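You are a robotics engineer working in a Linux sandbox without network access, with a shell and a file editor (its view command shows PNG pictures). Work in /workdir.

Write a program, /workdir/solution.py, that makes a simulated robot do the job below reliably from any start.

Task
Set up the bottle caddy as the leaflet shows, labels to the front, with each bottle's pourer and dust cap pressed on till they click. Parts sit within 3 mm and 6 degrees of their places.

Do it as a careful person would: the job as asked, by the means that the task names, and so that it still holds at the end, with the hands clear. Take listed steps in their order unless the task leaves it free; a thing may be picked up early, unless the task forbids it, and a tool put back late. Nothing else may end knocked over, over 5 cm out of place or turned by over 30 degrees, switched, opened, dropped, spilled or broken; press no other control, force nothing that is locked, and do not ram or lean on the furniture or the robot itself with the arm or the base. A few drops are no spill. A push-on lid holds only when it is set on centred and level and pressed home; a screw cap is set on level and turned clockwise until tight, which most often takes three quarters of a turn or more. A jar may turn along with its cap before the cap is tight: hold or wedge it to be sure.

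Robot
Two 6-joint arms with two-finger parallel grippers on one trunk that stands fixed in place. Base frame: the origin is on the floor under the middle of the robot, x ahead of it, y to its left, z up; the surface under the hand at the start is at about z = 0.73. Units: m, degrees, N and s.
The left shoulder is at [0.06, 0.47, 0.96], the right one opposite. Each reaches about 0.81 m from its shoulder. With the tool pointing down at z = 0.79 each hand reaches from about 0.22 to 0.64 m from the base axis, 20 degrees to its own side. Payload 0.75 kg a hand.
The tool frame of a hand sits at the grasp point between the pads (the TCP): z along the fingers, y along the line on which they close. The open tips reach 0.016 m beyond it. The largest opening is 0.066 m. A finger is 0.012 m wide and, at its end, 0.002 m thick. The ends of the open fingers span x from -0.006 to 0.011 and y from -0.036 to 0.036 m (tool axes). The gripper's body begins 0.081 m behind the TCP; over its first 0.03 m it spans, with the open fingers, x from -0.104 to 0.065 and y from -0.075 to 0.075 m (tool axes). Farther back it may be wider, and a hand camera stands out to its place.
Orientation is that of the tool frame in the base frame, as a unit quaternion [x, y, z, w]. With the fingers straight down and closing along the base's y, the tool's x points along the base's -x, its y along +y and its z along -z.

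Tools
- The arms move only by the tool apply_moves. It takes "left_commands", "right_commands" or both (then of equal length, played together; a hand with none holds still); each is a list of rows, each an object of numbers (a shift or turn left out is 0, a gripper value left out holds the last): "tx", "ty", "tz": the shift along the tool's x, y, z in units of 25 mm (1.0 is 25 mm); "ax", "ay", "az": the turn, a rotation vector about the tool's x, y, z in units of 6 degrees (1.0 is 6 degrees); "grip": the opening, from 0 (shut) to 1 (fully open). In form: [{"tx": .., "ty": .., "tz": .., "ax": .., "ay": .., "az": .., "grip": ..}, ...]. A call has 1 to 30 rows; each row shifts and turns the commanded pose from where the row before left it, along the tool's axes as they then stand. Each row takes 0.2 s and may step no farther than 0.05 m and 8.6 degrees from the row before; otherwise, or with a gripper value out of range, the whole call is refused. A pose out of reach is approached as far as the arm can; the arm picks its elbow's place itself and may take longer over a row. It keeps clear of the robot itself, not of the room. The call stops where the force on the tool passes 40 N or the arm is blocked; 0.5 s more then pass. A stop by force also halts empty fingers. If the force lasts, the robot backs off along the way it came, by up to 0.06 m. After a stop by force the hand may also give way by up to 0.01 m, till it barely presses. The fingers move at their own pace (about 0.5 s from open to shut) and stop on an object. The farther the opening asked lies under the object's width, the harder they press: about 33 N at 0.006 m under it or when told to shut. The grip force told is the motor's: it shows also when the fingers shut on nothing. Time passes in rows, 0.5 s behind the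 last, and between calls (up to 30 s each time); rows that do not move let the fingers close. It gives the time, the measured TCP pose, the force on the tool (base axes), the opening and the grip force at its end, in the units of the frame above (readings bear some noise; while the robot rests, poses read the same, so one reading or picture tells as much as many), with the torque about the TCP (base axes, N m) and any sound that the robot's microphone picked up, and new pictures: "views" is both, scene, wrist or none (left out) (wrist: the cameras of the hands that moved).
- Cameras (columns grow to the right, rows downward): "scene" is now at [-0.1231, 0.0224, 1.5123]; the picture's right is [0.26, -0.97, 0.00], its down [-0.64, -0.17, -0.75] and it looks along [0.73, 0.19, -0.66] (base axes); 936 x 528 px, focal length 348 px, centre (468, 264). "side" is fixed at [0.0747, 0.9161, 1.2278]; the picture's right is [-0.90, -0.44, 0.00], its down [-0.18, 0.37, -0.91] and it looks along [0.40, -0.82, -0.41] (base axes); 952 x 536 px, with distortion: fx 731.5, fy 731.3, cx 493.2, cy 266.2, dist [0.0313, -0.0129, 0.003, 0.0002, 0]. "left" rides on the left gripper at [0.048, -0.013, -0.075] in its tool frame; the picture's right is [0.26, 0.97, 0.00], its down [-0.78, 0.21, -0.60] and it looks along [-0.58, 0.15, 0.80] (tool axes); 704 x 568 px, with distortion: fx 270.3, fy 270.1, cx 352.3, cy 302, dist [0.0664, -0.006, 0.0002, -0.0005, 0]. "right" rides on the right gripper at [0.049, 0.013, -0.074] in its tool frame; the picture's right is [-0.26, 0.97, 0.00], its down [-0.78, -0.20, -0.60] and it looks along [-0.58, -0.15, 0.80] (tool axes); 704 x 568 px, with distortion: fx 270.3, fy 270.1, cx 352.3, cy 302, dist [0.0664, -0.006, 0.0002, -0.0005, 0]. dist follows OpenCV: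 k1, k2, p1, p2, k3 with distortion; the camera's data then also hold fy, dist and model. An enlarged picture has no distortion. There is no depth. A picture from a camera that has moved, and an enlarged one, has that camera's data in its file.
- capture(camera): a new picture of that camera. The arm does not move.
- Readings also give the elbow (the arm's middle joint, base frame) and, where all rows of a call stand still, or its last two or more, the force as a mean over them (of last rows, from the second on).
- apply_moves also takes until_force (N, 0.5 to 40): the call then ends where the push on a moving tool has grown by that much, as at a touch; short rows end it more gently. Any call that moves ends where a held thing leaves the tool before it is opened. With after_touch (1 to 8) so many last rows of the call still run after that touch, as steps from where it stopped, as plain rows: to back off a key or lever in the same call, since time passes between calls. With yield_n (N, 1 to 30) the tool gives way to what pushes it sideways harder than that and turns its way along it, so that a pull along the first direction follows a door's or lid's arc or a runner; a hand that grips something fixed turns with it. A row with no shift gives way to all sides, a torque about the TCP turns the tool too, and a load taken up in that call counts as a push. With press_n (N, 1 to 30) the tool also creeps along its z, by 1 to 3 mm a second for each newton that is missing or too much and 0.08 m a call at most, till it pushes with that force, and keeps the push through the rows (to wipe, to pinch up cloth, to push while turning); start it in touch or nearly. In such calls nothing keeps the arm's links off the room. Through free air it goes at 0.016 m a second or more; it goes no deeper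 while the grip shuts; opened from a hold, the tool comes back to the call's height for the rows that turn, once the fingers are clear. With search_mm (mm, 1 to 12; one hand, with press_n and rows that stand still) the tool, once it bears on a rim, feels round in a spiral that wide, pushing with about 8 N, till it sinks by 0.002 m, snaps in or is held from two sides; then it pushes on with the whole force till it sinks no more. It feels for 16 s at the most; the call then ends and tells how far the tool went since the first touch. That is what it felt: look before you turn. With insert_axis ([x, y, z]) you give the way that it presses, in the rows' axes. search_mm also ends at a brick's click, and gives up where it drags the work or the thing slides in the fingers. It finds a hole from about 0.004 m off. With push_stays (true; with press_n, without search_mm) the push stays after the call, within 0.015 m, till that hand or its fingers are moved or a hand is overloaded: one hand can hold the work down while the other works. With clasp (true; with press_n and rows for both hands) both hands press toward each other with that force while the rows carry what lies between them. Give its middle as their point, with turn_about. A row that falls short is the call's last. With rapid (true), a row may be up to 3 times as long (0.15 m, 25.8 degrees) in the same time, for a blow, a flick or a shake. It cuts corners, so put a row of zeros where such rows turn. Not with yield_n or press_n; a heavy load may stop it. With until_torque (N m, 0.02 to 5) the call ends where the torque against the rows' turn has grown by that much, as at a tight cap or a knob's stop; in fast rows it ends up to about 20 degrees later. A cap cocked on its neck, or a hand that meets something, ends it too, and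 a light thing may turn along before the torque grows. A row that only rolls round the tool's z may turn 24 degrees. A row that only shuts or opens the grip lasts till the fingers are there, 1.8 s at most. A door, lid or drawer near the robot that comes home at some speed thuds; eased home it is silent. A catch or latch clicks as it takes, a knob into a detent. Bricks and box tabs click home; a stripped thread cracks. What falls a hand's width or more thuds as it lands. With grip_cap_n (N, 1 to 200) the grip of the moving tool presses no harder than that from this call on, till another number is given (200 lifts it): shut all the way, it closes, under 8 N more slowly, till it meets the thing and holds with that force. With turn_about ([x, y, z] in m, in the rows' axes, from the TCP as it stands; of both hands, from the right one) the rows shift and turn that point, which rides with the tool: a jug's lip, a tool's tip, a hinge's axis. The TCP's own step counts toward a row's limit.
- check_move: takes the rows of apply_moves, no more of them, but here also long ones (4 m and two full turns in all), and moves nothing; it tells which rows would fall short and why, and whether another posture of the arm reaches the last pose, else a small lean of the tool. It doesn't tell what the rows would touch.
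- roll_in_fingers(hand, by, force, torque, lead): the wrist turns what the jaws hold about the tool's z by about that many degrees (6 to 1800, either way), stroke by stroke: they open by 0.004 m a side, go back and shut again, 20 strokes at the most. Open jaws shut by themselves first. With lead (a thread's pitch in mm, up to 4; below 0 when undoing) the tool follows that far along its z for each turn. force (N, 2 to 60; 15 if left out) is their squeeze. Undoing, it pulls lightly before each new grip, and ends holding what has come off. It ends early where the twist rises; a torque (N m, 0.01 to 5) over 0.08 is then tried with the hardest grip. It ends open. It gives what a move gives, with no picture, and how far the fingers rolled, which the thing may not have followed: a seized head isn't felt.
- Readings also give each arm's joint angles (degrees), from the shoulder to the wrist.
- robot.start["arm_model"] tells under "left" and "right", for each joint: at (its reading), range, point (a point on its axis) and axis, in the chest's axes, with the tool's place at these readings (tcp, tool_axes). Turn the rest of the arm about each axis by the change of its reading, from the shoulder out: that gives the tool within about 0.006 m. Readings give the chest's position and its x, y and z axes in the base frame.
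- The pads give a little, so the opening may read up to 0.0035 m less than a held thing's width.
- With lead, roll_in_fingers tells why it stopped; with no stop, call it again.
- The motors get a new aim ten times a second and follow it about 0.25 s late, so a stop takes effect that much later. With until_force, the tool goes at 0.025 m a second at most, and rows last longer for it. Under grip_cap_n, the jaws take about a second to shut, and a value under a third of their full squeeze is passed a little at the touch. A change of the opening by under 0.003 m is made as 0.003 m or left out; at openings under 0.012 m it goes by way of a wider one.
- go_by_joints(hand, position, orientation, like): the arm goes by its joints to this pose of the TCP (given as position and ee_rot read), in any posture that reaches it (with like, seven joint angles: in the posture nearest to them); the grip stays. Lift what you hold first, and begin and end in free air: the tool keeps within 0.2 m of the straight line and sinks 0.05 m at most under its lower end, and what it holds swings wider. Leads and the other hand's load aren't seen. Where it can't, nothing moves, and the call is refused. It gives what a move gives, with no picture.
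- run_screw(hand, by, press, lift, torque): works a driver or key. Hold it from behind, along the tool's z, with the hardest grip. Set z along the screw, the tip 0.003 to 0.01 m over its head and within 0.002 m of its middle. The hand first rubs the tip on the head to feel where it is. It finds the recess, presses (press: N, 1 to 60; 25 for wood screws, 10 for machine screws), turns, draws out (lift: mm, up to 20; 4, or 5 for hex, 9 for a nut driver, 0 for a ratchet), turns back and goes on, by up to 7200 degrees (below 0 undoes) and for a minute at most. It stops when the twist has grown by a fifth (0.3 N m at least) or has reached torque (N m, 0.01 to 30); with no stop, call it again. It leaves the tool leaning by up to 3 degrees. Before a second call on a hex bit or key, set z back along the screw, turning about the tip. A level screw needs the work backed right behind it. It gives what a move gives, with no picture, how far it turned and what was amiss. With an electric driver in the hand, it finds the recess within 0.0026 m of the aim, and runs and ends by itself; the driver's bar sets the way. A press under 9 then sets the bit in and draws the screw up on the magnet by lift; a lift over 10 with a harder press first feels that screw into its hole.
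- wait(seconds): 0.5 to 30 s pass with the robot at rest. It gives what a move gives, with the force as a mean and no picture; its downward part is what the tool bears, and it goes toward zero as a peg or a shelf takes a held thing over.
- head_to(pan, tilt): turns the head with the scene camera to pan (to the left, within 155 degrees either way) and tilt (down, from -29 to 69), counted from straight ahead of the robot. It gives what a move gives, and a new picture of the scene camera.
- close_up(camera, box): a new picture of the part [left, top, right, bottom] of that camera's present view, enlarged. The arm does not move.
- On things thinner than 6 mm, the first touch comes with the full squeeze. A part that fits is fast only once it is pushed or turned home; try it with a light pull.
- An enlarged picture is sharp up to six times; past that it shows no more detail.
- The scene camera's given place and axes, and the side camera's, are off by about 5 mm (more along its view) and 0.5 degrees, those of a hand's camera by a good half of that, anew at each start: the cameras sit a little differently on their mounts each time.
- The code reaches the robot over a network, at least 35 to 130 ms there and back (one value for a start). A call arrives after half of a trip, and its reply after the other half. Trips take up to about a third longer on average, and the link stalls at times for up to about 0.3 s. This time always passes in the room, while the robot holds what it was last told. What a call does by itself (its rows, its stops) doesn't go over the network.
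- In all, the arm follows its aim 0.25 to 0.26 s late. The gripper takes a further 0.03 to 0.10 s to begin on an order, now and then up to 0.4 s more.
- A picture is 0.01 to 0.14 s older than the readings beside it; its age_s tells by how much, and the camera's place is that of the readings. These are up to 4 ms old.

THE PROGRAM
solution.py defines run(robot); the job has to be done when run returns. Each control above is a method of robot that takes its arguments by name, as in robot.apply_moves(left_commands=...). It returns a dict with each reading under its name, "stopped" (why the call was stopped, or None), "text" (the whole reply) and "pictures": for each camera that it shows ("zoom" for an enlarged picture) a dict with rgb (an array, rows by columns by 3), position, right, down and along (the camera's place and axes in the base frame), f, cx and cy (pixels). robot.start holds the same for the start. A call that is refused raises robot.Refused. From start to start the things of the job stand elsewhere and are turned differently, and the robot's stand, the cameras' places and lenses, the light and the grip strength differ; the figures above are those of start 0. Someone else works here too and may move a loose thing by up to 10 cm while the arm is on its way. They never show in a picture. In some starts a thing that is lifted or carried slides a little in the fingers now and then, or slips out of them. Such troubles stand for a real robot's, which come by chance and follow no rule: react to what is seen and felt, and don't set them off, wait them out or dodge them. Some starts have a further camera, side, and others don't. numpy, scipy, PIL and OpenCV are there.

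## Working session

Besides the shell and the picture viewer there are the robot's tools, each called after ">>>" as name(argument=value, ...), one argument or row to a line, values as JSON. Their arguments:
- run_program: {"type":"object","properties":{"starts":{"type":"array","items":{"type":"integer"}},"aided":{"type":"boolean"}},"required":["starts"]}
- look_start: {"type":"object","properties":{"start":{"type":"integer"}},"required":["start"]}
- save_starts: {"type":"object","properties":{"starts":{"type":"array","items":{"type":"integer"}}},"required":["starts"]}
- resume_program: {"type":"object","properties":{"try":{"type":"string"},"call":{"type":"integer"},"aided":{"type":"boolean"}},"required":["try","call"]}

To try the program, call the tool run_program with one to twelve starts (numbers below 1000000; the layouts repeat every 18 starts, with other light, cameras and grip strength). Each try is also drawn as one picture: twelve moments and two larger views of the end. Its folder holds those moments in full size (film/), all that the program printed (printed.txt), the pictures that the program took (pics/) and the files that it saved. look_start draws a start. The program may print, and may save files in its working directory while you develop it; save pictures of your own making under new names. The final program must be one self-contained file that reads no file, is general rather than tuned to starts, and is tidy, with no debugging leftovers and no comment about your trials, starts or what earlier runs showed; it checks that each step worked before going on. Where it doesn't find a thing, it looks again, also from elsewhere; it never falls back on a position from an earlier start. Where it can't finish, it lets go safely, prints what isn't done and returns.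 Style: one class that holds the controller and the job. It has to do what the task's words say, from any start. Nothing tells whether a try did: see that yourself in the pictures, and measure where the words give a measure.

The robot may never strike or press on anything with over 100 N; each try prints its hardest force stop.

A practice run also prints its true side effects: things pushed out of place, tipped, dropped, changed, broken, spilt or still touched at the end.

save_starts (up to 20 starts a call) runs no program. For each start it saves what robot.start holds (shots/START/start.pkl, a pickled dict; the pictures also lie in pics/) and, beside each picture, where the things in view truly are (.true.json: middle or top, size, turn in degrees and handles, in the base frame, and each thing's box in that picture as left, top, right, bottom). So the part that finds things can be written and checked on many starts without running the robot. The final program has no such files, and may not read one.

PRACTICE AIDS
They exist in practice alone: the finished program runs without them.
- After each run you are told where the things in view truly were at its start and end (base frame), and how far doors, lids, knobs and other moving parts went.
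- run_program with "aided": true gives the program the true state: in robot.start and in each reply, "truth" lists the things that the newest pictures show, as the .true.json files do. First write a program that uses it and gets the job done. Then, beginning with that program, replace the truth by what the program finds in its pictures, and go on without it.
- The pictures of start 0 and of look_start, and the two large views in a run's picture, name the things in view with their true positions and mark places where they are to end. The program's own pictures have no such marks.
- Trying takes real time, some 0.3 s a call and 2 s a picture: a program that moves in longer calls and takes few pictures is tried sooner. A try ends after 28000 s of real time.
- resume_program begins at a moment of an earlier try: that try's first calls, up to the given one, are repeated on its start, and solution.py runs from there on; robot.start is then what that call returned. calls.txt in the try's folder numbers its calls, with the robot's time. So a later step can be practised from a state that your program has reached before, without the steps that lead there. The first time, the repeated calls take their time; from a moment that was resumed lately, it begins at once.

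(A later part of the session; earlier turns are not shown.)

```bash
cd /workdir && sed -n 85,170p runs/022_start169/log.txt | cut -c1-200 | head -120; ls runs/022_start169 runs/022_start169/pics | head -60
```

```text
 252   616  settle 2 [0.3 -0.4 1.1] [0.4 0.1 -0.3] tilt 27 q3 101
 253   617  settle 1 [-0.1 0.1 1.7] [0.4 0.0 -0.0] tilt 27 q3 102
 254   618  shut 26.80 28.00
 255   622 insert left
 259   629  fit#500 check_hold green bottle [-0.1 0.5 -0.1 0.2 -0.0 0.8] m 0.61 t 0.46 s 1.00 true-fit [2.5 5.2 -0.9] yaw -1 tilt 0
 259   629  fit#501 check_hold green bottle [-0.3 0.6 -0.2 0.3 0.1 0.7] m 0.62 t 0.46 s 1.00 true-fit [2.6 5.2 -0.8] yaw -1 tilt 0
 259   629  fit#502 check_hold green bottle [-0.4 0.7 -1.5 0.5 0.5 1.0] m 0.63 t 0.47 s 1.00 true-fit [2.1 5.3 0.5] yaw -1 tilt 0
 259   629  fit#503 line_up caddy [0.3 -0.0 -0.5 -0.0 0.0 -0.1] m 0.54 t 0.97 s 0.69 true-fit [3.1 6.4 0.3] yaw 0 tilt 0
 259   629  fit#504 line_up caddy [0.4 0.0 -0.6 -0.0 0.0 -0.1] m 0.55 t 0.97 s 0.68 true-fit [3.0 6.3 0.3] yaw 0 tilt 0
 259   629  enter left
 260   631   settle 1 [-0.3 0.1 -2.9] [0.2 0.2 0.0] tilt 27 q3 60
 265   636   settle 5 [0.3 0.2 -4.0] [0.1 0.2 -0.1] tilt 27 q3 61
 266   637   enter [2.5 -0.8 29.8] F [4.3 -3.0 3.4] gap 26.80
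 267   638   enter [1.2 0.5 26.6] F [-1.6 1.7 1.7] gap 26.80
 268   640   enter [0.3 -0.6 23.9] F [-0.1 -0.3 2.6] gap 26.80
 269   641   enter [1.8 -1.3 23.2] F [3.2 -2.3 4.3] gap 26.80
 270   642   enter [2.3 -1.8 23.1] F [6.6 -4.5 8.1] gap 26.80
 271   643   wiggle [0.9 1.1 19.6] F [2.4 -1.4 2.3] gap 26.80
 272   644   wiggle [-1.5 2.8 17.8] F [-17.9 12.4 -3.2] gap 26.80
 273   646   land [-1.9 2.3 3.5] F [4.2 -1.6 3.9] gap 26.80
 274   647   land [-2.3 2.4 1.1] F [0.6 0.0 3.2] gap 26.80
 275   648   land [0.0 1.2 1.2] F [5.6 -3.1 6.6] gap 26.80
 276   649   land [1.1 0.3 1.0] F [2.9 -0.3 7.7] gap 26.80
 281   654  fit#505 inspect caddy [0.5 -0.3 -0.4 -0.0 0.0 0.0] m 0.64 t 0.97 s 0.64 true-fit [2.6 6.7 0.7] yaw -0 tilt 0
 281   654  fit#506 inspect caddy [0.4 -0.3 -0.4 -0.0 0.0 0.0] m 0.65 t 0.97 s 0.64 true-fit [2.6 6.7 0.6] yaw -0 tilt 0
 281   654  fit#507 inspect green bottle [-0.0 2.2 0.1 0.0 0.0 1.1] m 0.67 t 0.53 s 0.97 true-fit [3.0 6.7 0.6] yaw -0 tilt 0
 281   654  fit#508 inspect green bottle [0.1 2.7 0.1 0.0 0.0 1.8] m 0.65 t 0.52 s 0.97 true-fit [2.8 6.2 0.6] yaw -1 tilt 0
 285   661 pick green pourer
 289   670  fit#523 pick green pourer [-0.5 0.5 -0.1 -0.0 -0.0 1.3] m 0.76 t 0.90 s 1.00 true-fit [4.5 6.0 -0.1] yaw -0 tilt 0
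 289   670  fit#524 pick green pourer [-0.5 0.6 -0.2 -0.0 -0.0 -1.6] m 0.77 t 0.90 s 1.00 true-fit [4.4 6.0 -0.1] yaw -0 tilt 0
 291   675  settle 2 [-0.3 0.6 -1.7] [-0.4 -0.2 0.2] tilt 0 q3 58
 292   676  settle 1 [-0.4 0.3 0.2] [-0.3 -0.3 0.2] tilt 0 q3 58
 293   677  shut 27.40 28.10
 294   682 set_down right
 297   687  fit#525 check_hold green pourer [0.2 -0.1 -0.3 0.0 -0.2 0.0] m 0.59 t 0.81 s 0.81 true-fit [2.2 5.4 -2.0] yaw -0 tilt 0
 297   687  fit#526 check_hold green pourer [0.4 0.3 -0.8 0.7 -0.7 -0.0] m 0.57 t 0.81 s 0.80 true-fit [2.2 5.5 -1.5] yaw -0 tilt 0
 297   687  fit#527 check_hold green pourer [0.5 0.4 -0.6 1.1 -0.9 -0.1] m 0.58 t 0.81 s 0.80 true-fit [2.3 5.6 -1.7] yaw -0 tilt 0
 298   690  settle 1 [-1.4 -0.4 -1.7] [-0.3 0.1 0.1] tilt -0 q3 63
 300   692  settle 2 [-0.3 0.9 -1.0] [0.0 -0.1 0.1] tilt -0 q3 63
 301   693  land [-0.2 0.1 1.7] F [-0.6 -0.8 5.7] gap 27.40
 302   694  land [-0.0 0.6 1.7] F [-3.9 -9.7 9.4] gap 27.40
 303   696  land [0.1 0.7 1.7] F [-6.4 -15.4 11.2] gap 27.40
 304   697  land [0.8 2.4 1.8] F [-2.5 -6.4 12.4] gap 27.40
 309   702  fit#528 set_down green pourer [1.6 5.0 0.2 0.0 0.0 0.6] m 0.54 t 0.85 s 1.00 true-fit [3.4 5.0 -0.2] yaw -0 tilt 0
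 309   702  fit#529 set_down green pourer [1.7 5.1 0.3 0.0 0.0 1.6] m 0.56 t 0.84 s 1.00 true-fit [3.3 4.9 -0.3] yaw -0 tilt 0
 314   710 pick green pourer
 319   720  fit#544 pick green pourer [-0.5 -0.6 0.3 -0.0 0.0 -0.2] m 0.60 t 0.86 s 1.00 true-fit [3.8 5.7 -0.5] yaw -0 tilt 0
 319   720  fit#545 pick green pourer [-0.5 -0.5 0.3 -0.0 0.0 -0.7] m 0.59 t 0.86 s 1.00 true-fit [3.9 5.6 -0.5] yaw -0 tilt 0
 320   724  settle 1 [0.9 -0.4 0.8] [0.0 -0.1 -0.2] tilt 27 q3 104
 326   730  settle 6 [-0.1 -0.5 -0.6] [-0.1 0.2 0.0] tilt 27 q3 104
 327   732  shut 27.40 28.10
 328   736 insert left
 331   741  fit#546 check_hold green pourer [-0.2 0.1 0.1 0.1 -0.1 -0.0] m 0.53 t 0.82 s 0.86 true-fit [1.1 6.3 1.8] yaw -0 tilt 1
 331   741  fit#547 check_hold green pourer [-1.0 0.6 1.1 -0.3 -0.6 0.0] m 0.57 t 0.80 s 0.87 true-fit [2.2 5.6 0.8] yaw -0 tilt 1
 331   741  fit#548 check_hold green pourer [-1.0 0.6 1.5 -0.9 -1.5 0.1] m 0.57 t 0.79 s 0.87 true-fit [2.8 5.2 0.4] yaw -0 tilt 1
 331   741  fit#549 line_up green bottle [-0.1 -0.0 -0.0 0.0 0.0 0.1] m 0.66 t 0.54 s 0.97 true-fit [3.1 6.8 0.6] yaw -0 tilt 0
 331   741  fit#550 line_up green bottle [-0.1 -0.0 -0.0 0.0 0.0 0.1] m 0.66 t 0.54 s 0.97 true-fit [3.1 6.8 0.6] yaw -0 tilt 0
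 331   741  enter left
 333   745   settle 2 [-0.1 -0.3 -0.4] [-0.3 0.3 0.3] tilt 27 q3 60
 340   752   settle 7 [-0.2 -0.2 -3.4] [-0.5 0.4 0.4] tilt 27 q3 61
 341   753   enter [0.4 -0.7 21.1] F [0.1 0.2 4.3] gap 27.40
 342   754   enter [0.4 0.2 18.2] F [-5.6 2.7 2.8] gap 27.40
 343   755   enter [0.9 0.1 16.9] F [3.9 -1.4 5.3] gap 27.40
 344   757   enter [-0.1 0.2 13.7] F [2.4 -1.7 6.0] gap 27.40
 345   758   enter [0.1 -0.0 11.2] F [4.9 -2.2 6.1] gap 27.40
 346   759   land [0.2 -0.1 2.3] F [3.0 -2.0 5.8] gap 27.40
 346   759  press left
 347   760   at [-0.2 0.3 -1.2] push 12.00 F [3.5 -1.8 8.2] gap 27.40
 348   761   at [-0.6 0.8 -1.3] push 14.00 F [-7.1 4.0 8.4] gap 27.40
 349   762   at [-0.2 0.5 -1.5] push 16.00 F [10.7 -6.7 15.6] gap 27.40
 350   763   at [-0.2 0.4 -1.5] push 18.00 F [7.1 -4.4 15.7] gap 27.40
 351   764   at [-0.3 0.5 -1.6] push 20.00 F [-1.0 1.3 15.2] gap 27.40
 352   765   at [-0.3 0.5 -1.6] push 22.00 F [6.3 -4.7 18.3] gap 27.40
 353   766   >> heard snap
 353   766   at [-0.4 0.9 -2.5] push 24.00 F [-8.2 5.5 15.8] gap 27.40
 358   772  fit#551 inspect green bottle [0.1 0.2 -0.2 0.0 0.0 -0.1] m 0.72 t 0.59 s 0.70 true-fit [2.0 6.6 0.9] yaw -0 tilt 0
 358   772  fit#552 inspect green bottle [0.1 0.3 -0.3 0.0 0.0 -0.1] m 0.71 t 0.59 s 0.70 true-fit [2.0 6.5 0.9] yaw -0 tilt 0
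 358   772  fit#553 inspect green pourer [0.8 0.1 0.1 -0.0 -0.0 2.3] m 0.66 t 0.87 s 0.92 true-fit [1.1 6.4 0.8] yaw 0 tilt 0
 358   772  fit#554 inspect green pourer [0.9 0.1 0.1 -0.0 0.0 4.6] m 0.65 t 0.84 s 0.91 true-fit [1.1 6.4 0.8] yaw 0 tilt 0
 362   779 pick red pourer
 366   788  fit#569 pick red pourer [-0.3 0.7 0.1 0.0 -0.0 2.4] m 0.77 t 0.86 s 1.00 true-fit [5.1 6.8 0.1] yaw -0 tilt 0
 366   788  fit#570 pick red pourer [-0.4 0.7 0.1 0.0 -0.0 3.3] m 0.77 t 0.86 s 1.00 true-fit [5.2 6.8 0.1] yaw -0 tilt 0
 367   791  settle 1 [-0.4 0.3 -1.5] [-0.1 0.3 -0.3] tilt -54 q3 77
 368   792  settle 1 [-0.0 0.6 -1.3] [-0.2 0.2 -0.3] tilt -54 q3 76
 369   793  shut 27.40 27.80
 370   798 insert right
runs/022_start169:
calls.txt
data.pkl
film
film.png
log.txt
pics
printed.txt
solution.py

runs/022_start169/pics:
000_left.json
000_left.png
000_right.json
000_right.png
000_scene.json
000_scene.png
000_side.json
000_side.png
003_scene.json
003_scene.png
004_zoom.json
004_zoom.png
005_zoom.json
005_zoom.png
006_zoom.json
006_zoom.png
008_left.json
008_left.png
011_left.json
011_left.png
013_left.json
013_left.png
016_left.json
016_left.png
018_left.json
018_left.png
021_left.json
021_left.png
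023_left.json
023_left.png
026_left.json
026_left.png
030_left.json
030_left.png
032_left.json
032_left.png
035_left.json
035_left.png
037_left.json
037_left.png
042_left.json
042_left.png
044_left.json
044_left.png
048_left.json
048_left.png
051_left.json
051_left.png
056_left.json
```

```bash
cd /workdir && cat src/f_find.py
```

```text
# ---------------------------------------------------------------- finding things

TABLE = 0.73
LEVELS = np.array([0, 8, 10, 24, 36]) * MM
CELL = 4 * MM
AREA = np.stack(np.meshgrid(np.arange(0.19, 0.92, CELL), np.arange(-0.56, 0.66, CELL), [TABLE], indexing="ij"), -1)[:, :, 0]


def resting(shape, spot, axes):
    """The pose in which the shape, turned so, rests with its middle over the spot."""
    lowest = (axes[..., 2, :] @ shape.corners.T).min(-1, keepdims=True)
    return frame(spot - axes @ shape.middle * (1, 1, 0) - lowest * EZ, axes)


def under(shape, pose):
    """The spot on the table under the shape's middle."""
    return np.r_[carry(pose, shape.middle)[:2], TABLE]


def stances(shape):
    """The turns in which a thing may have been put down."""
    def around(count, span):
        return about(EZ, np.arange(count) * span * DEG / count)

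    return {"leaflet": around(16, 48) @ about(EZ, -114 * DEG), "caddy": around(45, 180), "holder": around(30, 180),
            "cap": np.vstack([about(EY, [0, np.pi]), around(8, 360) @ about(EY, np.pi / 2)])}.get(shape.kind, around(1, 0))


def unexplained(view, solids):
    """A mask of the pixels that show neither the robot nor one of the solids."""
    mask = np.ones(view.rgb.shape[:2], np.uint8)
    for part in view.screens + solids:
        points = ((part.corners[:, None] + part.corners[::2]) / 2).reshape(-1, 3)
        points = np.vstack([part.corners, points])
        points = points[(points - view.pose[:3, 3]) @ view.pose[:3, 2] > 5 * MM]
        if len(points) > 2:
            cv2.fillConvexPoly(mask, cv2.convexHull(project(view, points).round().astype(np.int32)), 0)
    return cv2.erode(mask, np.ones((5, 5)), borderValue=0)


def tint_image(view, colour):
    return likeness(cv2.blur(view.rgb, (3, 3)) / view.white.astype(np.float32), colour)


def colour_maps(views, solids):
    """Gives a function of colour and level (in cells over the table): a map of how well the views agree on it."""
    masks = [unexplained(view, solids) for view in views]

    @functools.cache
    def image(index, colour):
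        return (255 * tint_image(views[index], colour)).astype(np.uint8)

    @functools.cache
    def colour_map(colour, level):
        total, count = np.zeros((2, *AREA.shape[:2]), np.float32)
        for index, view in enumerate(views):
            pixels = project(view, AREA + level * CELL * EZ)
            weight = sample(masks[index], pixels) * (1 if view.camera in SIDES else 2)
            total, count = total + weight * (sample(image(index, colour), pixels) / 255), count + weight
        return np.float32([total / (count + 0.3), count / (count + 0.3)])

    return colour_map


def support(shape, pose, colour_map):
    """A map of how well the shape's marks fit when it is put, from this pose near the origin, on each cell."""
    sums = {1: 0, -1: 0}
    for (*cell, level), (colour, sign) in zip(np.rint(carry(pose, shape.marks[:, :3]) / CELL).astype(int), shape.marks[:, 3:]):
        sums[sign] += np.roll(colour_map(int(colour), level), np.negative(cell), (1, 2)) / (shape.marks[:, 4] == sign).sum()
    return sums[1][0] / np.maximum(sums[1][1], 0.6) - 0.8 * sums[-1][0] / np.maximum(sums[-1][1], 0.5)


def peaks(heights, count, least, apart):
    """The highest cells of a map that lie well apart."""
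    for _ in range(count):
        cell = np.unravel_index(heights.argmax(), heights.shape)
        if heights[cell] >= least:
            yield cell
        heights = heights * (np.linalg.norm(AREA - AREA[cell], axis=2) > apart)


def guesses(shape, colour_map, floors):
    """Lists of poses to try, one for each place that has the shape's colours; floors are (height, mask of cells)."""
    turns = stances(shape)[:1 if shape.kind == "cap" else None]
    for height, mask in floors:
        maps = np.array([support(shape, resting(shape, height * EZ, axes), colour_map) for axes in turns])
        for cell in peaks(cv2.blur(maps.max(0), (3, 3)) * mask, 8 if shape.kind == "bottle" else 4, 0.15, 23 * MM):
            poses = resting(shape, AREA[cell] + height * EZ, stances(shape))
            yield poses if shape.kind == "cap" else look_alikes(shape, poses[maps[:, *cell].argmax()])


def distance_to(solids, points):
    """How far the points are outside the solids, roughly; negative inside."""
    return functools.reduce(np.minimum, ((points @ part.planes[:, :3].T + part.planes[:, 3]).max(-1) for part in solids),
                            np.ones(points.shape[:-1]))


def look_alikes(shape, pose):
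    """The pose, and those about the same middle that are easily taken for it."""
    lying = abs(pose[2, 2]) < 0.8
    axis = unit(EZ - lying * pose[2, 2] * pose[:3, 2])
    yaws = (0, 180) if lying or shape.kind == "caddy" else (0, 30, 60) if shape.turns == 4 else (0,)
    return [frame(carry(pose, shape.middle), about(axis, yaw * DEG) @ pose[:3, :3]) @ frame(-shape.middle) for yaw in yaws]


def fallen_doubt(shape, pose, shift_mm):
    """The doubt about a thing that may lean any way."""
    to_origin = lever(-pose[:3, :3] @ shape.middle)
    return to_origin @ spread(shift_mm, min(1.5 * shift_mm * MM / shape.middle[2] / DEG, 15)) @ to_origin.T


def resting_doubt(shape, pose, shift_mm, height_mm=0.6):
    """The doubt about a thing that may have been pushed this far along what it stands or lies on."""
    if 0.003 < abs(pose[2, 2]) < 0.9999:
        return fallen_doubt(shape, pose, shift_mm)
    length = np.linalg.norm(((shape.corners - shape.middle) @ pose[:3, :3].T)[:, :2], axis=1).max()
    to_origin = lever(-pose[:3, :3] @ shape.middle)
    return to_origin @ spread((shift_mm, shift_mm, height_mm), (0.01, 0.01, min(shift_mm * MM / length / DEG, 15))) @ to_origin.T


def best_fit(views, shape, poses, shift_mm, screens, least=1.0, sight=0.3):
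    """The best of the fits that begin at these poses, upright ones preferred; None if none has this much merit."""
    fits = [fit(views, shape, pose, resting_doubt(shape, pose, shift_mm), screens) for pose in poses]
    return max((found for found in fits if found and found.merit > least and found.sight > sight),
               key=lambda found: found.match + 0.05 * found.pose[2, 2], default=None)


def changed(view, earlier, solids):
    """How clearly each pixel differs from an earlier picture of the same view (0 to 1); one half where the solids are."""
    now, then = (np.log(cv2.GaussianBlur(each.rgb.astype(np.float32), (0, 0), 1.5) + 10) for each in (view, earlier))
    change = ramp(abs(now - then - np.median(now - then, axis=(0, 1))).max(2), 0.12, 0.35)
    return np.where(unexplained(view, solids), change, np.float32(0.5))


def agreement(images, points, screens):
    """For a block of points, the mean of those images (each with its view) that show them."""
    rows = points.reshape(len(points), -1, 3)
    seen = np.array([in_sight(view, rows, screens) for view, _ in images])
    values = [sample(image, project(view, rows)) for view, image in images]
    return (((seen * values).sum(0) + 0.03) / (seen.sum(0) + 0.1)).reshape(points.shape[:-1])


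def tint_images(views, shape):
    return [(view, np.max([tint_image(view, colour) for colour in shape.colours], axis=0)) for view in views]


def changed_spots(shape, changes, solids):
    """The places where something of the shape's colours and size has turned up, other than the solids."""
    half, (views, masks) = shape.middle[2], zip(*changes)
    news = [(view, tint * mask * unexplained(view, solids)) for (view, tint), mask in zip(tint_images(views, shape), masks)]
    cells = (agreement(news, AREA + 0.6 * half * EZ, []) > 0.36).astype(np.float32)
    width = np.ptp(shape.core.corners, axis=0).mean()
    return [AREA[cell] for cell in peaks(cv2.GaussianBlur(cells, (0, 0), 0.5 * width / CELL), 3, 0.07, 30 * MM + 1.5 * width)]


def scorer(shape, spot, views, changes, screens):
    """Gives a function of poses near the spot: how well the shape's core has its colours there and covers what has changed."""
    block = spot + CELL * np.moveaxis(np.mgrid[-36:37, -36:37, :int(2 * shape.middle[2] / CELL) + 10], 0, -1)
    values = np.pad(agreement(tint_images(views, shape), block, screens) + 0.6 * agreement(changes, block, screens), 1)
    low, high = shape.core.corners.min(0), shape.core.corners.max(0)
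    cloud = np.random.default_rng(0).uniform(low - 9 * MM, high + 9 * MM, (2000, 3))
    inside = distance_to([shape.core], cloud) < 0

    def mean(points, poses):
        cells = (np.rint((carry(poses, point) - block[0, 0, 0]) / CELL).astype(int).clip((-1, -1, 0)) + 1 for point in points)
        return sum(values.flat[np.ravel_multi_index(cell.T, values.shape, mode="clip")] for cell in cells) / len(points)

    return lambda poses: mean(cloud[inside][:60], poses) - 0.7 * mean(cloud[~inside][:80], poses)


def tumbles(shape, spot, supports, score):
    """The best of many poses near the spot, leaning any way on the table or on the supports, no two alike."""
    chance, count, length = np.random.default_rng(0), 80000, 2 * shape.middle[2]
    leaning = np.arccos(chance.uniform(-0.55 if shape.kind in ("bottle", "pourer") else -1, 1, (3, count)))
    tilts = np.choose(chance.integers(6, size=count), [0, np.pi / 2, np.pi / 2, *leaning])
    rolls = np.choose(chance.integers(4, size=count), [0, 0, np.pi / 4, chance.uniform(0, np.pi, count)])
    axes = about(EZ, chance.uniform(0, 2 * np.pi, count)) @ about(EY, tilts) @ about(EZ, rolls)
    spots = spot + chance.normal(size=(count, 3)) * chance.choice((14, 40), (count, 1)) * (MM, MM, 0)
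    spots[:, 2] += chance.choice(LEVELS, count) * (distance_to(supports, spots + 5 * MM * EZ) < 15 * MM)
    kept = np.argsort(-score(resting(shape, spots, axes)))[:count // 50].repeat(30)
    poses = resting(shape, spots[kept] + chance.normal(size=(len(kept), 3)) * (4 * MM, 4 * MM, 0),
                    about(EZ, chance.normal(0, 8 * DEG, len(kept))) @ axes[kept])
    scores, ends = score(poses), carry(poses, [0 * EZ, length * EZ])
    for _ in range(30):
        best = scores.argmax()
        yield poses[best]
        scores[np.linalg.norm(ends - ends[best], axis=2).max(1) < 7 * MM + 0.15 * length] = -np.inf


def settled(shape, pose, supports):
    """The nearest pose in which the shape stands or lies squarely on the table or on the supports."""
    ways, middle = np.vstack([EZ, -EZ, spokes(8)]) @ pose[:3, :3].T, carry(pose, shape.middle)
    axes = Rotation.align_vectors([EZ], [ways[ways[:, 2].argmax()]])[0].as_matrix() @ pose[:3, :3]
    spot = under(shape, pose)
    poses = resting(shape, spot + np.outer(LEVELS, EZ) * (distance_to(supports, spot + 5 * MM * EZ) < 15 * MM), axes)
    return poses[abs(carry(poses, shape.middle)[:, 2] - middle[2]).argmin()]


def fallen_pose(shape, spot, views, changes, supports, screens):
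    """The pose near the spot, in whatever stance, that suits the views best; None if they show too little."""
    score, core = scorer(shape, spot, views, changes, screens), frame(shape.core.corners.mean(0))
    turned = frame(axes=about(EX, [[0], [np.pi]]) @ about(EZ, np.arange(3 if shape.turns else 1) * 30 * DEG)).reshape(-1, 4, 4)
    poses, fits = tumbles(shape, spot, supports, score), []
    for _ in range(3):
        fits += filter(None, (fit(views, shape, pose, fallen_doubt(shape, pose, 6), screens) for pose in poses))
        fits = sorted(fits, key=lambda found: -found.match - 0.5 * score(found.pose))[:3]
        poses = [found.pose @ core @ each @ inverse(core) for found in fits for each in turned]
    if not fits:
        return None
    square = best_fit(views, shape, [settled(shape, fits[0].pose, supports)], 3, screens)
    return square.pose if square and square.match > fits[0].match - 0.08 else fits[0].pose


def read_label(views, pose, screens):
    """The colour of a bottle's label, and its pose turned to where that is; else None, and turned to where it may be."""
    poses, colours = pose @ frame(axes=about(EZ, np.arange(0, 360, 5) * DEG)), (GREEN, RED, YELLOW)
    band, paper = (carry(poses, label_marks(*heights)) for heights in ((68, 77), (44, 60)))
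    total, weights = np.zeros((len(colours), len(poses))), np.zeros(len(poses))
    for view in views:
        seen = [in_sight(view, points.reshape(-1, 3), screens).reshape(len(poses), -1) for points in (band, paper)]
        facing = -(unit(view.pose[:3, 3] - band.mean(1)) * poses[:, :3, 1]).sum(1)
        weight = ramp(facing, 0.15, 0.5) * ramp(np.minimum(seen[0].mean(1), seen[1].mean(1)), 0.2, 1)
        if weight.any():
            *tinted, plain = ((colour_at(view, colour, project(view, points)) * shown).sum(1) / (shown.sum(1) + 0.1)
                              for colour, points, shown in [*((colour, band, seen[0]) for colour in colours), (PAPER, paper, seen[1])])
            total, weights = total + weight * plain * tinted, weights + weight
    clarity = total / (weights + 0.15)
    row, column = np.unravel_index((np.roll(clarity, 2, 1) + clarity + np.roll(clarity, -2, 1)).argmax(), clarity.shape)
    if clarity[row].max() > 0.45:
        return colours[row], poses[column]
    chance = clarity.max(0) - 0.15 * ramp(weights, 0, 1) - 0.01 * poses[:, 0, 1]
    chance[0] += 0.03
    return None, poses[18 * chance[::18].argmax()]
```

```bash
cd /workdir && sed -n 1,330p src/h_job1.py
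```

```text
# ---------------------------------------------------------------- the job

PARK = (-36, -29, 124, 0, 86, 0)
CALIBRATION_POSTURES = [(14, 28, 87, 68, 82, -20), (19, 5, 122, 80, 34, -3), (51, 43, 49, 28, 80, 66),
                        (51, 41, 72, -76, 55, 80), (64, 18, 102, -60, 31, 95), (64, 0, 117, -86, 29, 10),
                        (67, 50, 50, -66, 102, 10), (42, 39, 65, -46, 89, -7), (60, 49, 49, -57, 80, -116),
                        (47, 40, 68, -61, 63, -140), (32, 17, 78, -2, 33, -116), (48, -12, 134, -44, 30, -53),
                        (28, 28, 66, 0, 60, 153), (38, 37, 49, 0, 70, 150), (42, 26, 72, 0, 82, 0),
                        (5, 21, 80, 0, 54, -150), (3, 30, 62, 0, 70, 90)]
SURVEY_ZONES = [grid((0.25, 0.72), sides, (0.73, 0.82)) for sides in ((0.08, 0.56), (-0.24, 0.3), (-0.48, 0.0))]
# Where things may be as long as they haven't been found: all over the table, and higher at its back.
UNEXPLORED = [solid(grid((200, 800), (-900, 900), (730, 865))),
              solid(grid((620, 900), (-1200, 1200), [730]), grid((740, 900), (-1200, 1200), [1000]))]
# A joint rests off its aim by a sag, and trails it by a friction; each is a constant plus a share of its torque.
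SAG = np.array([[0, -0.04, 0.2, 0, 0.07, 0], [0, 0.2, 0, 0.75, 0.6, 0]]) * DEG
FRICTION = np.array([[0.15, 0.45, 0.33, 0.15, 0.18, 0.16], [0, 0.085, 0, 0, 0, 0]]) * DEG
# Small errors of place are left to the joints that move most finely.
NIMBLENESS = np.array([0.12, 0.08, 0.15, 1, 1, 0.1])
TOWER = [solid(rings((14.5, 128), (14.5, 143), (7.5, 189)))]
# A part sits firm in the fingers or has slid: the doubt in mm, about the pads, about its axis, and a handicap on the match.
HOLDS = [(0.5, 0.3, 0.7, 0), (1.5, 0.8, 0.7, -0.04), (4, 9, 1.5, -0.17)]
# The merits of a fit from which on a thing counts as being where it was, and from which on a search for it ends.
STILL_THERE, PLAINLY_THERE = 0.8, 1.3
MOST_SETBACKS, MOST_ROUNDS = 8, 70


class Setback(Exception):
    """A step didn't go as it should."""


def make_thing(name, shape, base=None, seat=(0, 0, 0), colour=None):
    """A thing of the job; a part belongs at the seat (mm) on its base. Its pose is None while it is held or not found."""
    return Record(name=name, shape=shape, base=base, seat=frame(np.array(seat) * MM), colour=colour, pose=None,
                  last_pose=None, spot=None, before=None, unread=False, missed=False, fell=False,
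                  seated=False, was_seated=False, clicked=False, setbacks=0)


class CaddyJob:
    """Drives the robot and keeps track of where the things are."""

    def __init__(self, robot):
        self.robot, self.reply, self.heard = robot, robot.start, ""
        self.errors = {"left": np.zeros(15), "right": np.zeros(15), "scene": np.zeros(6)}
        self.cameras = {name: make_view(robot.start["pictures"][name], name, robot.start) for name in self.errors}
        self.arms = {hand: Record(held=None, load=0.0, astray=False) for hand in SIDES}
        for hand in SIDES:
            self.start_afresh(hand)
        self.leaflet, self.caddy, self.holder = (make_thing(shape.kind, shape)
                                                 for shape in (leaflet_shape(), caddy_shape(), holder_shape()))
        bottles, pourers, caps = [], [], []
        for name, colour in (("green", GREEN), ("red", RED), ("yellow", YELLOW)):
            bottles.append(make_thing(f"{name} bottle", bottle_shape(colour), self.caddy, SQUARE_POCKETS[colour], colour))
            pourers.append(make_thing(f"{name} pourer", pourer_shape(colour), bottles[-1], (0, 0, 108), colour))
            caps.append(make_thing(f"{name} cap", cap_shape(colour), pourers[-1], (0, 0, 57), colour))
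        measures = [make_thing(f"{name} measure", measure_shape(radius, height), self.caddy, seat)
                    for name, (seat, radius, height) in ROUND_POCKETS.items()]
        self.steps = [bottles, pourers, caps, measures]
        self.parts = [*bottles, *pourers, *measures, *caps]
        self.things = [self.leaflet, self.caddy, self.holder, *self.parts]
        self.plain_bottle, self.clues, self.span = bottle_shape(), [], [0.0, 0.0]

    def call(self, control, **arguments):
        try:
            reply = getattr(self.robot, control)(**arguments)
        except self.robot.Refused as refusal:
            raise Setback(f"{control} was refused: {refusal}") from refusal
        self.reply = {**self.reply, "stopped": None, **reply}
        self.heard += str(reply.get("heard") or "")
        return reply

    # ------------------------------------------------------------ moving

    def joints(self, hand):
        return true_joints(hand, read_pose(self.reply, hand), self.errors[hand])

    def tool(self, hand):
        return tool_pose(hand, self.joints(hand))

    def gap(self, hand):
        return self.reply[f"{hand}_finger_gap"]

    def command_for(self, hand, q):
        """The pose to command so that the joints, for all their sag, come to these angles."""
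        sag = SAG[0] + SAG[1] * weight_torques(hand, q, 0) + weight_torques(hand, q, self.arms[hand].load, 0) / STIFFNESS
        return reading_at(hand, q - sag, self.errors[hand])

    def start_afresh(self, hand):
        """Guesses the arm's command from where it stands, as is needed after a stop."""
        arm = self.arms[hand]
        arm.target = arm.trimmed = arm.aim = self.joints(hand)
        arm.command, arm.trim, arm.trend, arm.astray = self.command_for(hand, arm.aim), np.zeros(6), np.zeros(6), True

    def rows_to(self, hand, pose):
        arm = self.arms[hand]
        start, step = arm.command, difference(pose, arm.command)
        count = 1 + int(max(np.linalg.norm(step[:3]) / 0.048, np.linalg.norm(step[3:]) / (8.4 * DEG)))
        rows = []
        for share in np.arange(1, count + 1) / count:
            pose = nudged(start, share * step)
            row = difference(inverse(arm.command) @ pose, np.eye(4)) / np.repeat([25 * MM, 6 * DEG], 3)
            rows.append(dict(zip(("tx", "ty", "tz", "ax", "ay", "az"), map(float, row))))
            arm.command = pose
        return rows

    def drive(self, hand, aims, rest=1):
        """Commands these joint angles one after the other."""
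        rows = [row for q in aims for row in self.rows_to(hand, self.command_for(hand, q))]
        self.arms[hand].aim = aims[-1]
        rows += [{}] * rest
        for first in range(0, len(rows), 30):
            if self.call("apply_moves", **{f"{hand}_commands": rows[first:first + 30]})["stopped"]:
                self.start_afresh(hand)
                raise Setback(f"the {hand} arm stopped: {self.reply['stopped']}")

    def follow(self, hand, path, rest=1):
        """Takes the joints along a path, aiming ahead by what their friction holds them back."""
        arm, aims = self.arms[hand], []
        for q in path:
            arm.trend = np.clip(arm.trend + (q + arm.trim - arm.trimmed) / (0.15 * DEG), -1, 1)
            arm.target, arm.trimmed = q, q + arm.trim
            aims.append(arm.trimmed + arm.trend * (FRICTION[0] + FRICTION[1] * abs(weight_torques(hand, q, arm.load))))
        self.drive(hand, aims, rest)

    def route(self, hand, goal, obstacles):
        """A way to a posture: low with a part, which might fall; else, and while something is missing, high over all."""
        arm = self.arms[hand]
        low = arm.held and not any(map(self.lost, self.things))
        return find_route(hand, arm.target, goal, self.gap(hand), arm.held, obstacles, 0 if low else 0.99)

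    def travel(self, hand, goal, obstacles):
        """Goes to a posture around the obstacles."""
        arm, route = self.arms[hand], self.route(hand, goal, obstacles)
        if route is None:
            raise Setback(f"the {hand} arm has no clear way")
        arm.trim = np.zeros(6)
        self.follow(hand, paced(hand, route, 0.02 if arm.held else 0.035), rest=2)

    def slide(self, hand, pose, stride=6 * MM):
        """Goes to a pose near by in a straight line."""
        start = tool_pose(hand, self.arms[hand].target)
        step = difference(pose, start)
        shares = np.linspace(0, 1, 2 + int(np.linalg.norm(step * np.repeat([1, 0.2], 3)) / stride))[1:]
        self.follow(hand, joints_for(hand, np.array([nudged(start, share * step) for share in shares])))

    def correction(self, hand, point, miss, care_for_height):
        """The change of the joints that moves a point, which rides with the tool, by miss."""
        pose, points, axes = linkage(hand, self.joints(hand))
        slope = np.cross(axes, carry(pose, point) - points).T * NIMBLENESS
        slack = np.diag([1, 1, 1 / care_for_height ** 2]) * 0.015 ** 2
        return NIMBLENESS * (slope.T @ np.linalg.solve(slope @ slope.T + slack, np.clip(miss, -4 * MM, 4 * MM)))

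    def settle(self, hand, pose, point, tolerance=0.5 * MM, stride=6 * MM, tries=10):
        """Slides to the pose and trims the aim until a point that rides with the tool is straight over or under its place.

        Returns how much too high the point is."""
        for _ in range(tries):
            self.slide(hand, pose, stride)
            miss = carry(pose, point) - carry(self.tool(hand), point)
            if np.linalg.norm(miss[:2]) < tolerance:
                break
            self.arms[hand].trim += 0.7 * self.correction(hand, point, miss * (1, 1, 0), 0.2)
        return -miss[2]

    def descend(self, hand, pose, point, tolerance, stride=6 * MM):
        """Comes down to the pose in two stages, the second allowing for the height by which the first was missed.

        Returns the pose as it had to be aimed."""
        excess = self.settle(hand, shifted(pose, 8 * MM * EZ), point, 2 * tolerance, stride)
        aim = shifted(pose, -np.clip(excess, -5 * MM, 6 * MM) * EZ)
        self.settle(hand, aim, point, tolerance, stride)
        return aim

    def grip(self, hand, gap):
        row = {"grip": float(np.clip(gap / WIDEST, 0, 1))}
        if self.call("apply_moves", **{f"{hand}_commands": [row, row]})["stopped"]:
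            self.start_afresh(hand)

    def swing(self, hand, q):
        """Lets the robot find its own way to a posture high over the table. After that its command is known."""
        pose = self.command_for(hand, q)
        self.call("go_by_joints", hand=hand, position=pose[:3, 3].tolist(),
                  orientation=Rotation.from_matrix(pose[:3, :3]).as_quat().tolist(),
                  like=np.insert(posture(hand, q / DEG) / DEG, 2, 0).tolist())
        self.start_afresh(hand)
        if not self.reply["stopped"]:
            self.arms[hand].command, self.arms[hand].astray = pose, False

    def park(self, hand, obstacles):
        """Takes the arm out of the way and out of the scene camera's view; a held bottle stays upright."""
        arm, goal = self.arms[hand], posture(hand, PARK)
        if upright_bottle(hand, arm.target, arm.held):
            goal = levelled(hand, np.array([goal] * 3), arm.held.pose[:3, 2])[0][1]
        if abs(arm.target - goal).max() > 5 * DEG:
            self.travel(hand, goal, obstacles)
        if arm.astray:
            self.swing(hand, goal)

    # ------------------------------------------------------------ what stands where

    def solids_of(self, *things):
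        """The solids of these things, as far as their places are known; held ones included."""
        result = []
        for thing in itertools.filterfalse(self.lost, things):
            hand = self.holding(thing)
            result += placed(thing.shape.solids, self.tool(hand) @ self.arms[hand].held.pose if hand else thing.pose)
        return result

    def solids(self, *but):
        return self.solids_of(*(thing for thing in self.things if not any(thing is other for other in but)))

    def obstacles(self, *but):
        """What the arms keep clear of. A missing thing counts as being where it was last seen,
        and to either side of the job's things the table counts as taken by other things."""
        standing = [thing for thing in self.things if thing.last_pose is not None and not any(thing is other for other in but)]
        result = FIXTURES + [part for thing in standing for part in placed(thing.shape.solids, thing.last_pose)]
        for side, edge in zip((-1, 1), np.array(self.span) / MM):
            foot, top, far = (edge + side * distance for distance in (70, 160, 1200))
            result += [solid(grid((200, 900), (foot, far), [730]), grid((200, 900), (top, far), [850])),
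                       solid(grid((620, 900), (top, far), [730]), grid((740, 900), (top, far), [1000]))]
        return result

    def seat(self, thing):
        if thing.base.pose is None:
            raise Setback(f"the {thing.base.name} isn't found")
        return thing.base.pose @ thing.seat

    def note(self, thing, pose):
        """Notes where a thing was seen (None: not where it was); what is seated on it goes with it."""
        thing.pose, thing.seated = pose, False
        if pose is not None:
            thing.last_pose, thing.spot = pose, under(thing.shape, pose)
            self.span = [min(self.span[0], pose[1, 3]), max(self.span[1], pose[1, 3])]
            if thing.base and thing.base.pose is not None:
                off = inverse(self.seat(thing)) @ pose
                alignment = off.diagonal()[:3].min() if thing.shape.turns else off[2, 2]
                thing.seated = np.linalg.norm(off[:3, 3]) < 4.5 * MM and alignment > np.cos(10 * DEG)
        for part in self.parts:
            if part.base is thing:
                self.note(part, part.pose if not part.seated else None if pose is None else self.seat(part))

    # ------------------------------------------------------------ seeing

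    def aimed(self, view):
        """Puts the view's camera where it truly was, and notes what of the robot may stand in its way."""
        view.pose, view.white = camera_pose(view, self.errors[view.camera]), self.cameras[view.camera].white
        view.screens = []
        for hand in SIDES:
            pose, points, _ = linkage(hand, true_joints(hand, view.readings[hand], self.errors[hand]))
            view.screens += placed(hand_solids(view.gaps[hand]), pose)
            if hand != view.camera:
                knots = [*points[1:4], pose[:3, 3] - 0.14 * pose[:3, 2]]
                view.screens += [solid(*(knot / MM + grid(*[(-32, 32)] * 3) for knot in pair))
                                 for pair in itertools.pairwise(knots)] + placed([solid(*sections(HAND_CAMERA))], pose)
        return view

    def look(self, camera, points=None):
        """A new picture, enlarged around the points if there are any."""
        if points is not None:
            lens = self.cameras[camera]
            lens.readings = {hand: read_pose(self.reply, hand) for hand in SIDES}
            lens.pose, size = camera_pose(lens, self.errors[camera]), np.array(lens.rgb.shape[1::-1])
            shares = np.clip(project(lens, points) / size, 0, 1)
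            half = max(np.ptp(shares, axis=0).max() / 2, 1 / 12)
            if half < 0.42:
                middle = np.clip((shares.min(0) + shares.max(0)) / 2, half, 1 - half)
                box = np.r_[(middle - half) * size, (middle + half) * size].astype(int).tolist()
                picture = self.call("close_up", camera=camera, box=box)["pictures"]["zoom"]
                return self.aimed(make_view(picture, camera, self.reply))
        return self.aimed(make_view(self.call("capture", camera=camera)["pictures"][camera], camera, self.reply))

    def close_looks(self, cameras, *subjects):
        """Enlarged pictures of the subjects, each a shape and its pose."""
        corners = np.vstack([carry(pose, shape.corners) for shape, pose in subjects])
        points = (corners[:, None] + 12 * MM * np.vstack([np.eye(3), -np.eye(3)])).reshape(-1, 3)
        return [self.look(camera, points) for camera in cameras]

    def calibrate(self):
        """Looks at the table from many postures, learns from it how arms and cameras are off, and returns the views."""
        for hand in SIDES:
            self.swing(hand, posture(hand, PARK))
        self.cameras["scene"] = make_view(self.call("head_to", pan=0, tilt=50)["pictures"]["scene"], "scene", self.reply)
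        views = [self.look("scene", zone) for zone in SURVEY_ZONES]
        for hand in SIDES:
            for angles in CALIBRATION_POSTURES:
                self.travel(hand, posture(hand, angles), FIXTURES + UNEXPLORED)
                views.append(self.look(hand))
            self.park(hand, FIXTURES + UNEXPLORED)
        self.errors, _, agreeing = adjust_bundle(views)
        if min(agreeing["left"], agreeing["right"]) < 6 or not agreeing["scene"]:
            raise Setback("the cameras' views don't agree")
        views, table = list(map(self.aimed, views)), grid(np.linspace(0.25, 0.6, 15), np.linspace(-0.35, 0.35, 29), [TABLE])
        for camera, lens in self.cameras.items():
            lens.white = np.median(np.vstack([sample(view.rgb, project(view, table)[None])[0][in_sight(view, table, [])]
                                              for view in views if view.camera == camera]), axis=0) / WOOD
        self.level(list(map(self.aimed, views)))
        for hand, arm in self.arms.items():
            arm.target = arm.trimmed = self.joints(hand)
        return list(map(self.aimed, views))

    def level(self, views):
        """The views fix all heights but for a common offset; this takes that from the caddy, which stands on the table."""
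        shape = self.caddy.shape
        fits = [fit(views, shape, pose, resting_doubt(shape, pose, 6, 5), [])
                for poses in guesses(shape, colour_maps(views, []), self.floors(self.caddy)) for pose in poses]
        best = max(filter(None, fits), key=lambda found: found.match, default=None)
        if not best:
            raise Setback("the caddy isn't found")
        for error in (self.errors["scene"], *(self.errors[hand][SHIFT] for hand in SIDES)):
            error[2] -= best.pose[2, 3] - TABLE

    def floors(self, thing):
        """The heights at which a thing may have been put down, each with the cells where it may."""
        if not thing.base:
            return [(0, True)]
        holder, caddy = (distance_to(self.solids_of(base), AREA + 5 * MM * EZ) < 0 for base in (self.holder, self.caddy))
        return [(8 * MM, holder), (0, ~holder & ~caddy & (AREA[..., 0] < 0.8))][thing.shape.kind != "pourer":]

    def model(self, thing):
        """The shape by which a thing is searched for."""
        return self.plain_bottle if thing.shape.kind == "bottle" else thing.shape

    def identify(self, thing, views, poses):
        """The best fit of the thing from these poses, with its colour: a bottle's is its label's, None if that isn't seen."""
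        screens, colour = self.solids(), thing.colour
        found = best_fit(views, self.model(thing), poses, 6, screens, least=0.85)
        if found and thing.shape.kind == "bottle":
            colour, found.pose = read_label(views, found.pose, screens)
        if found and colour == thing.colour:
```

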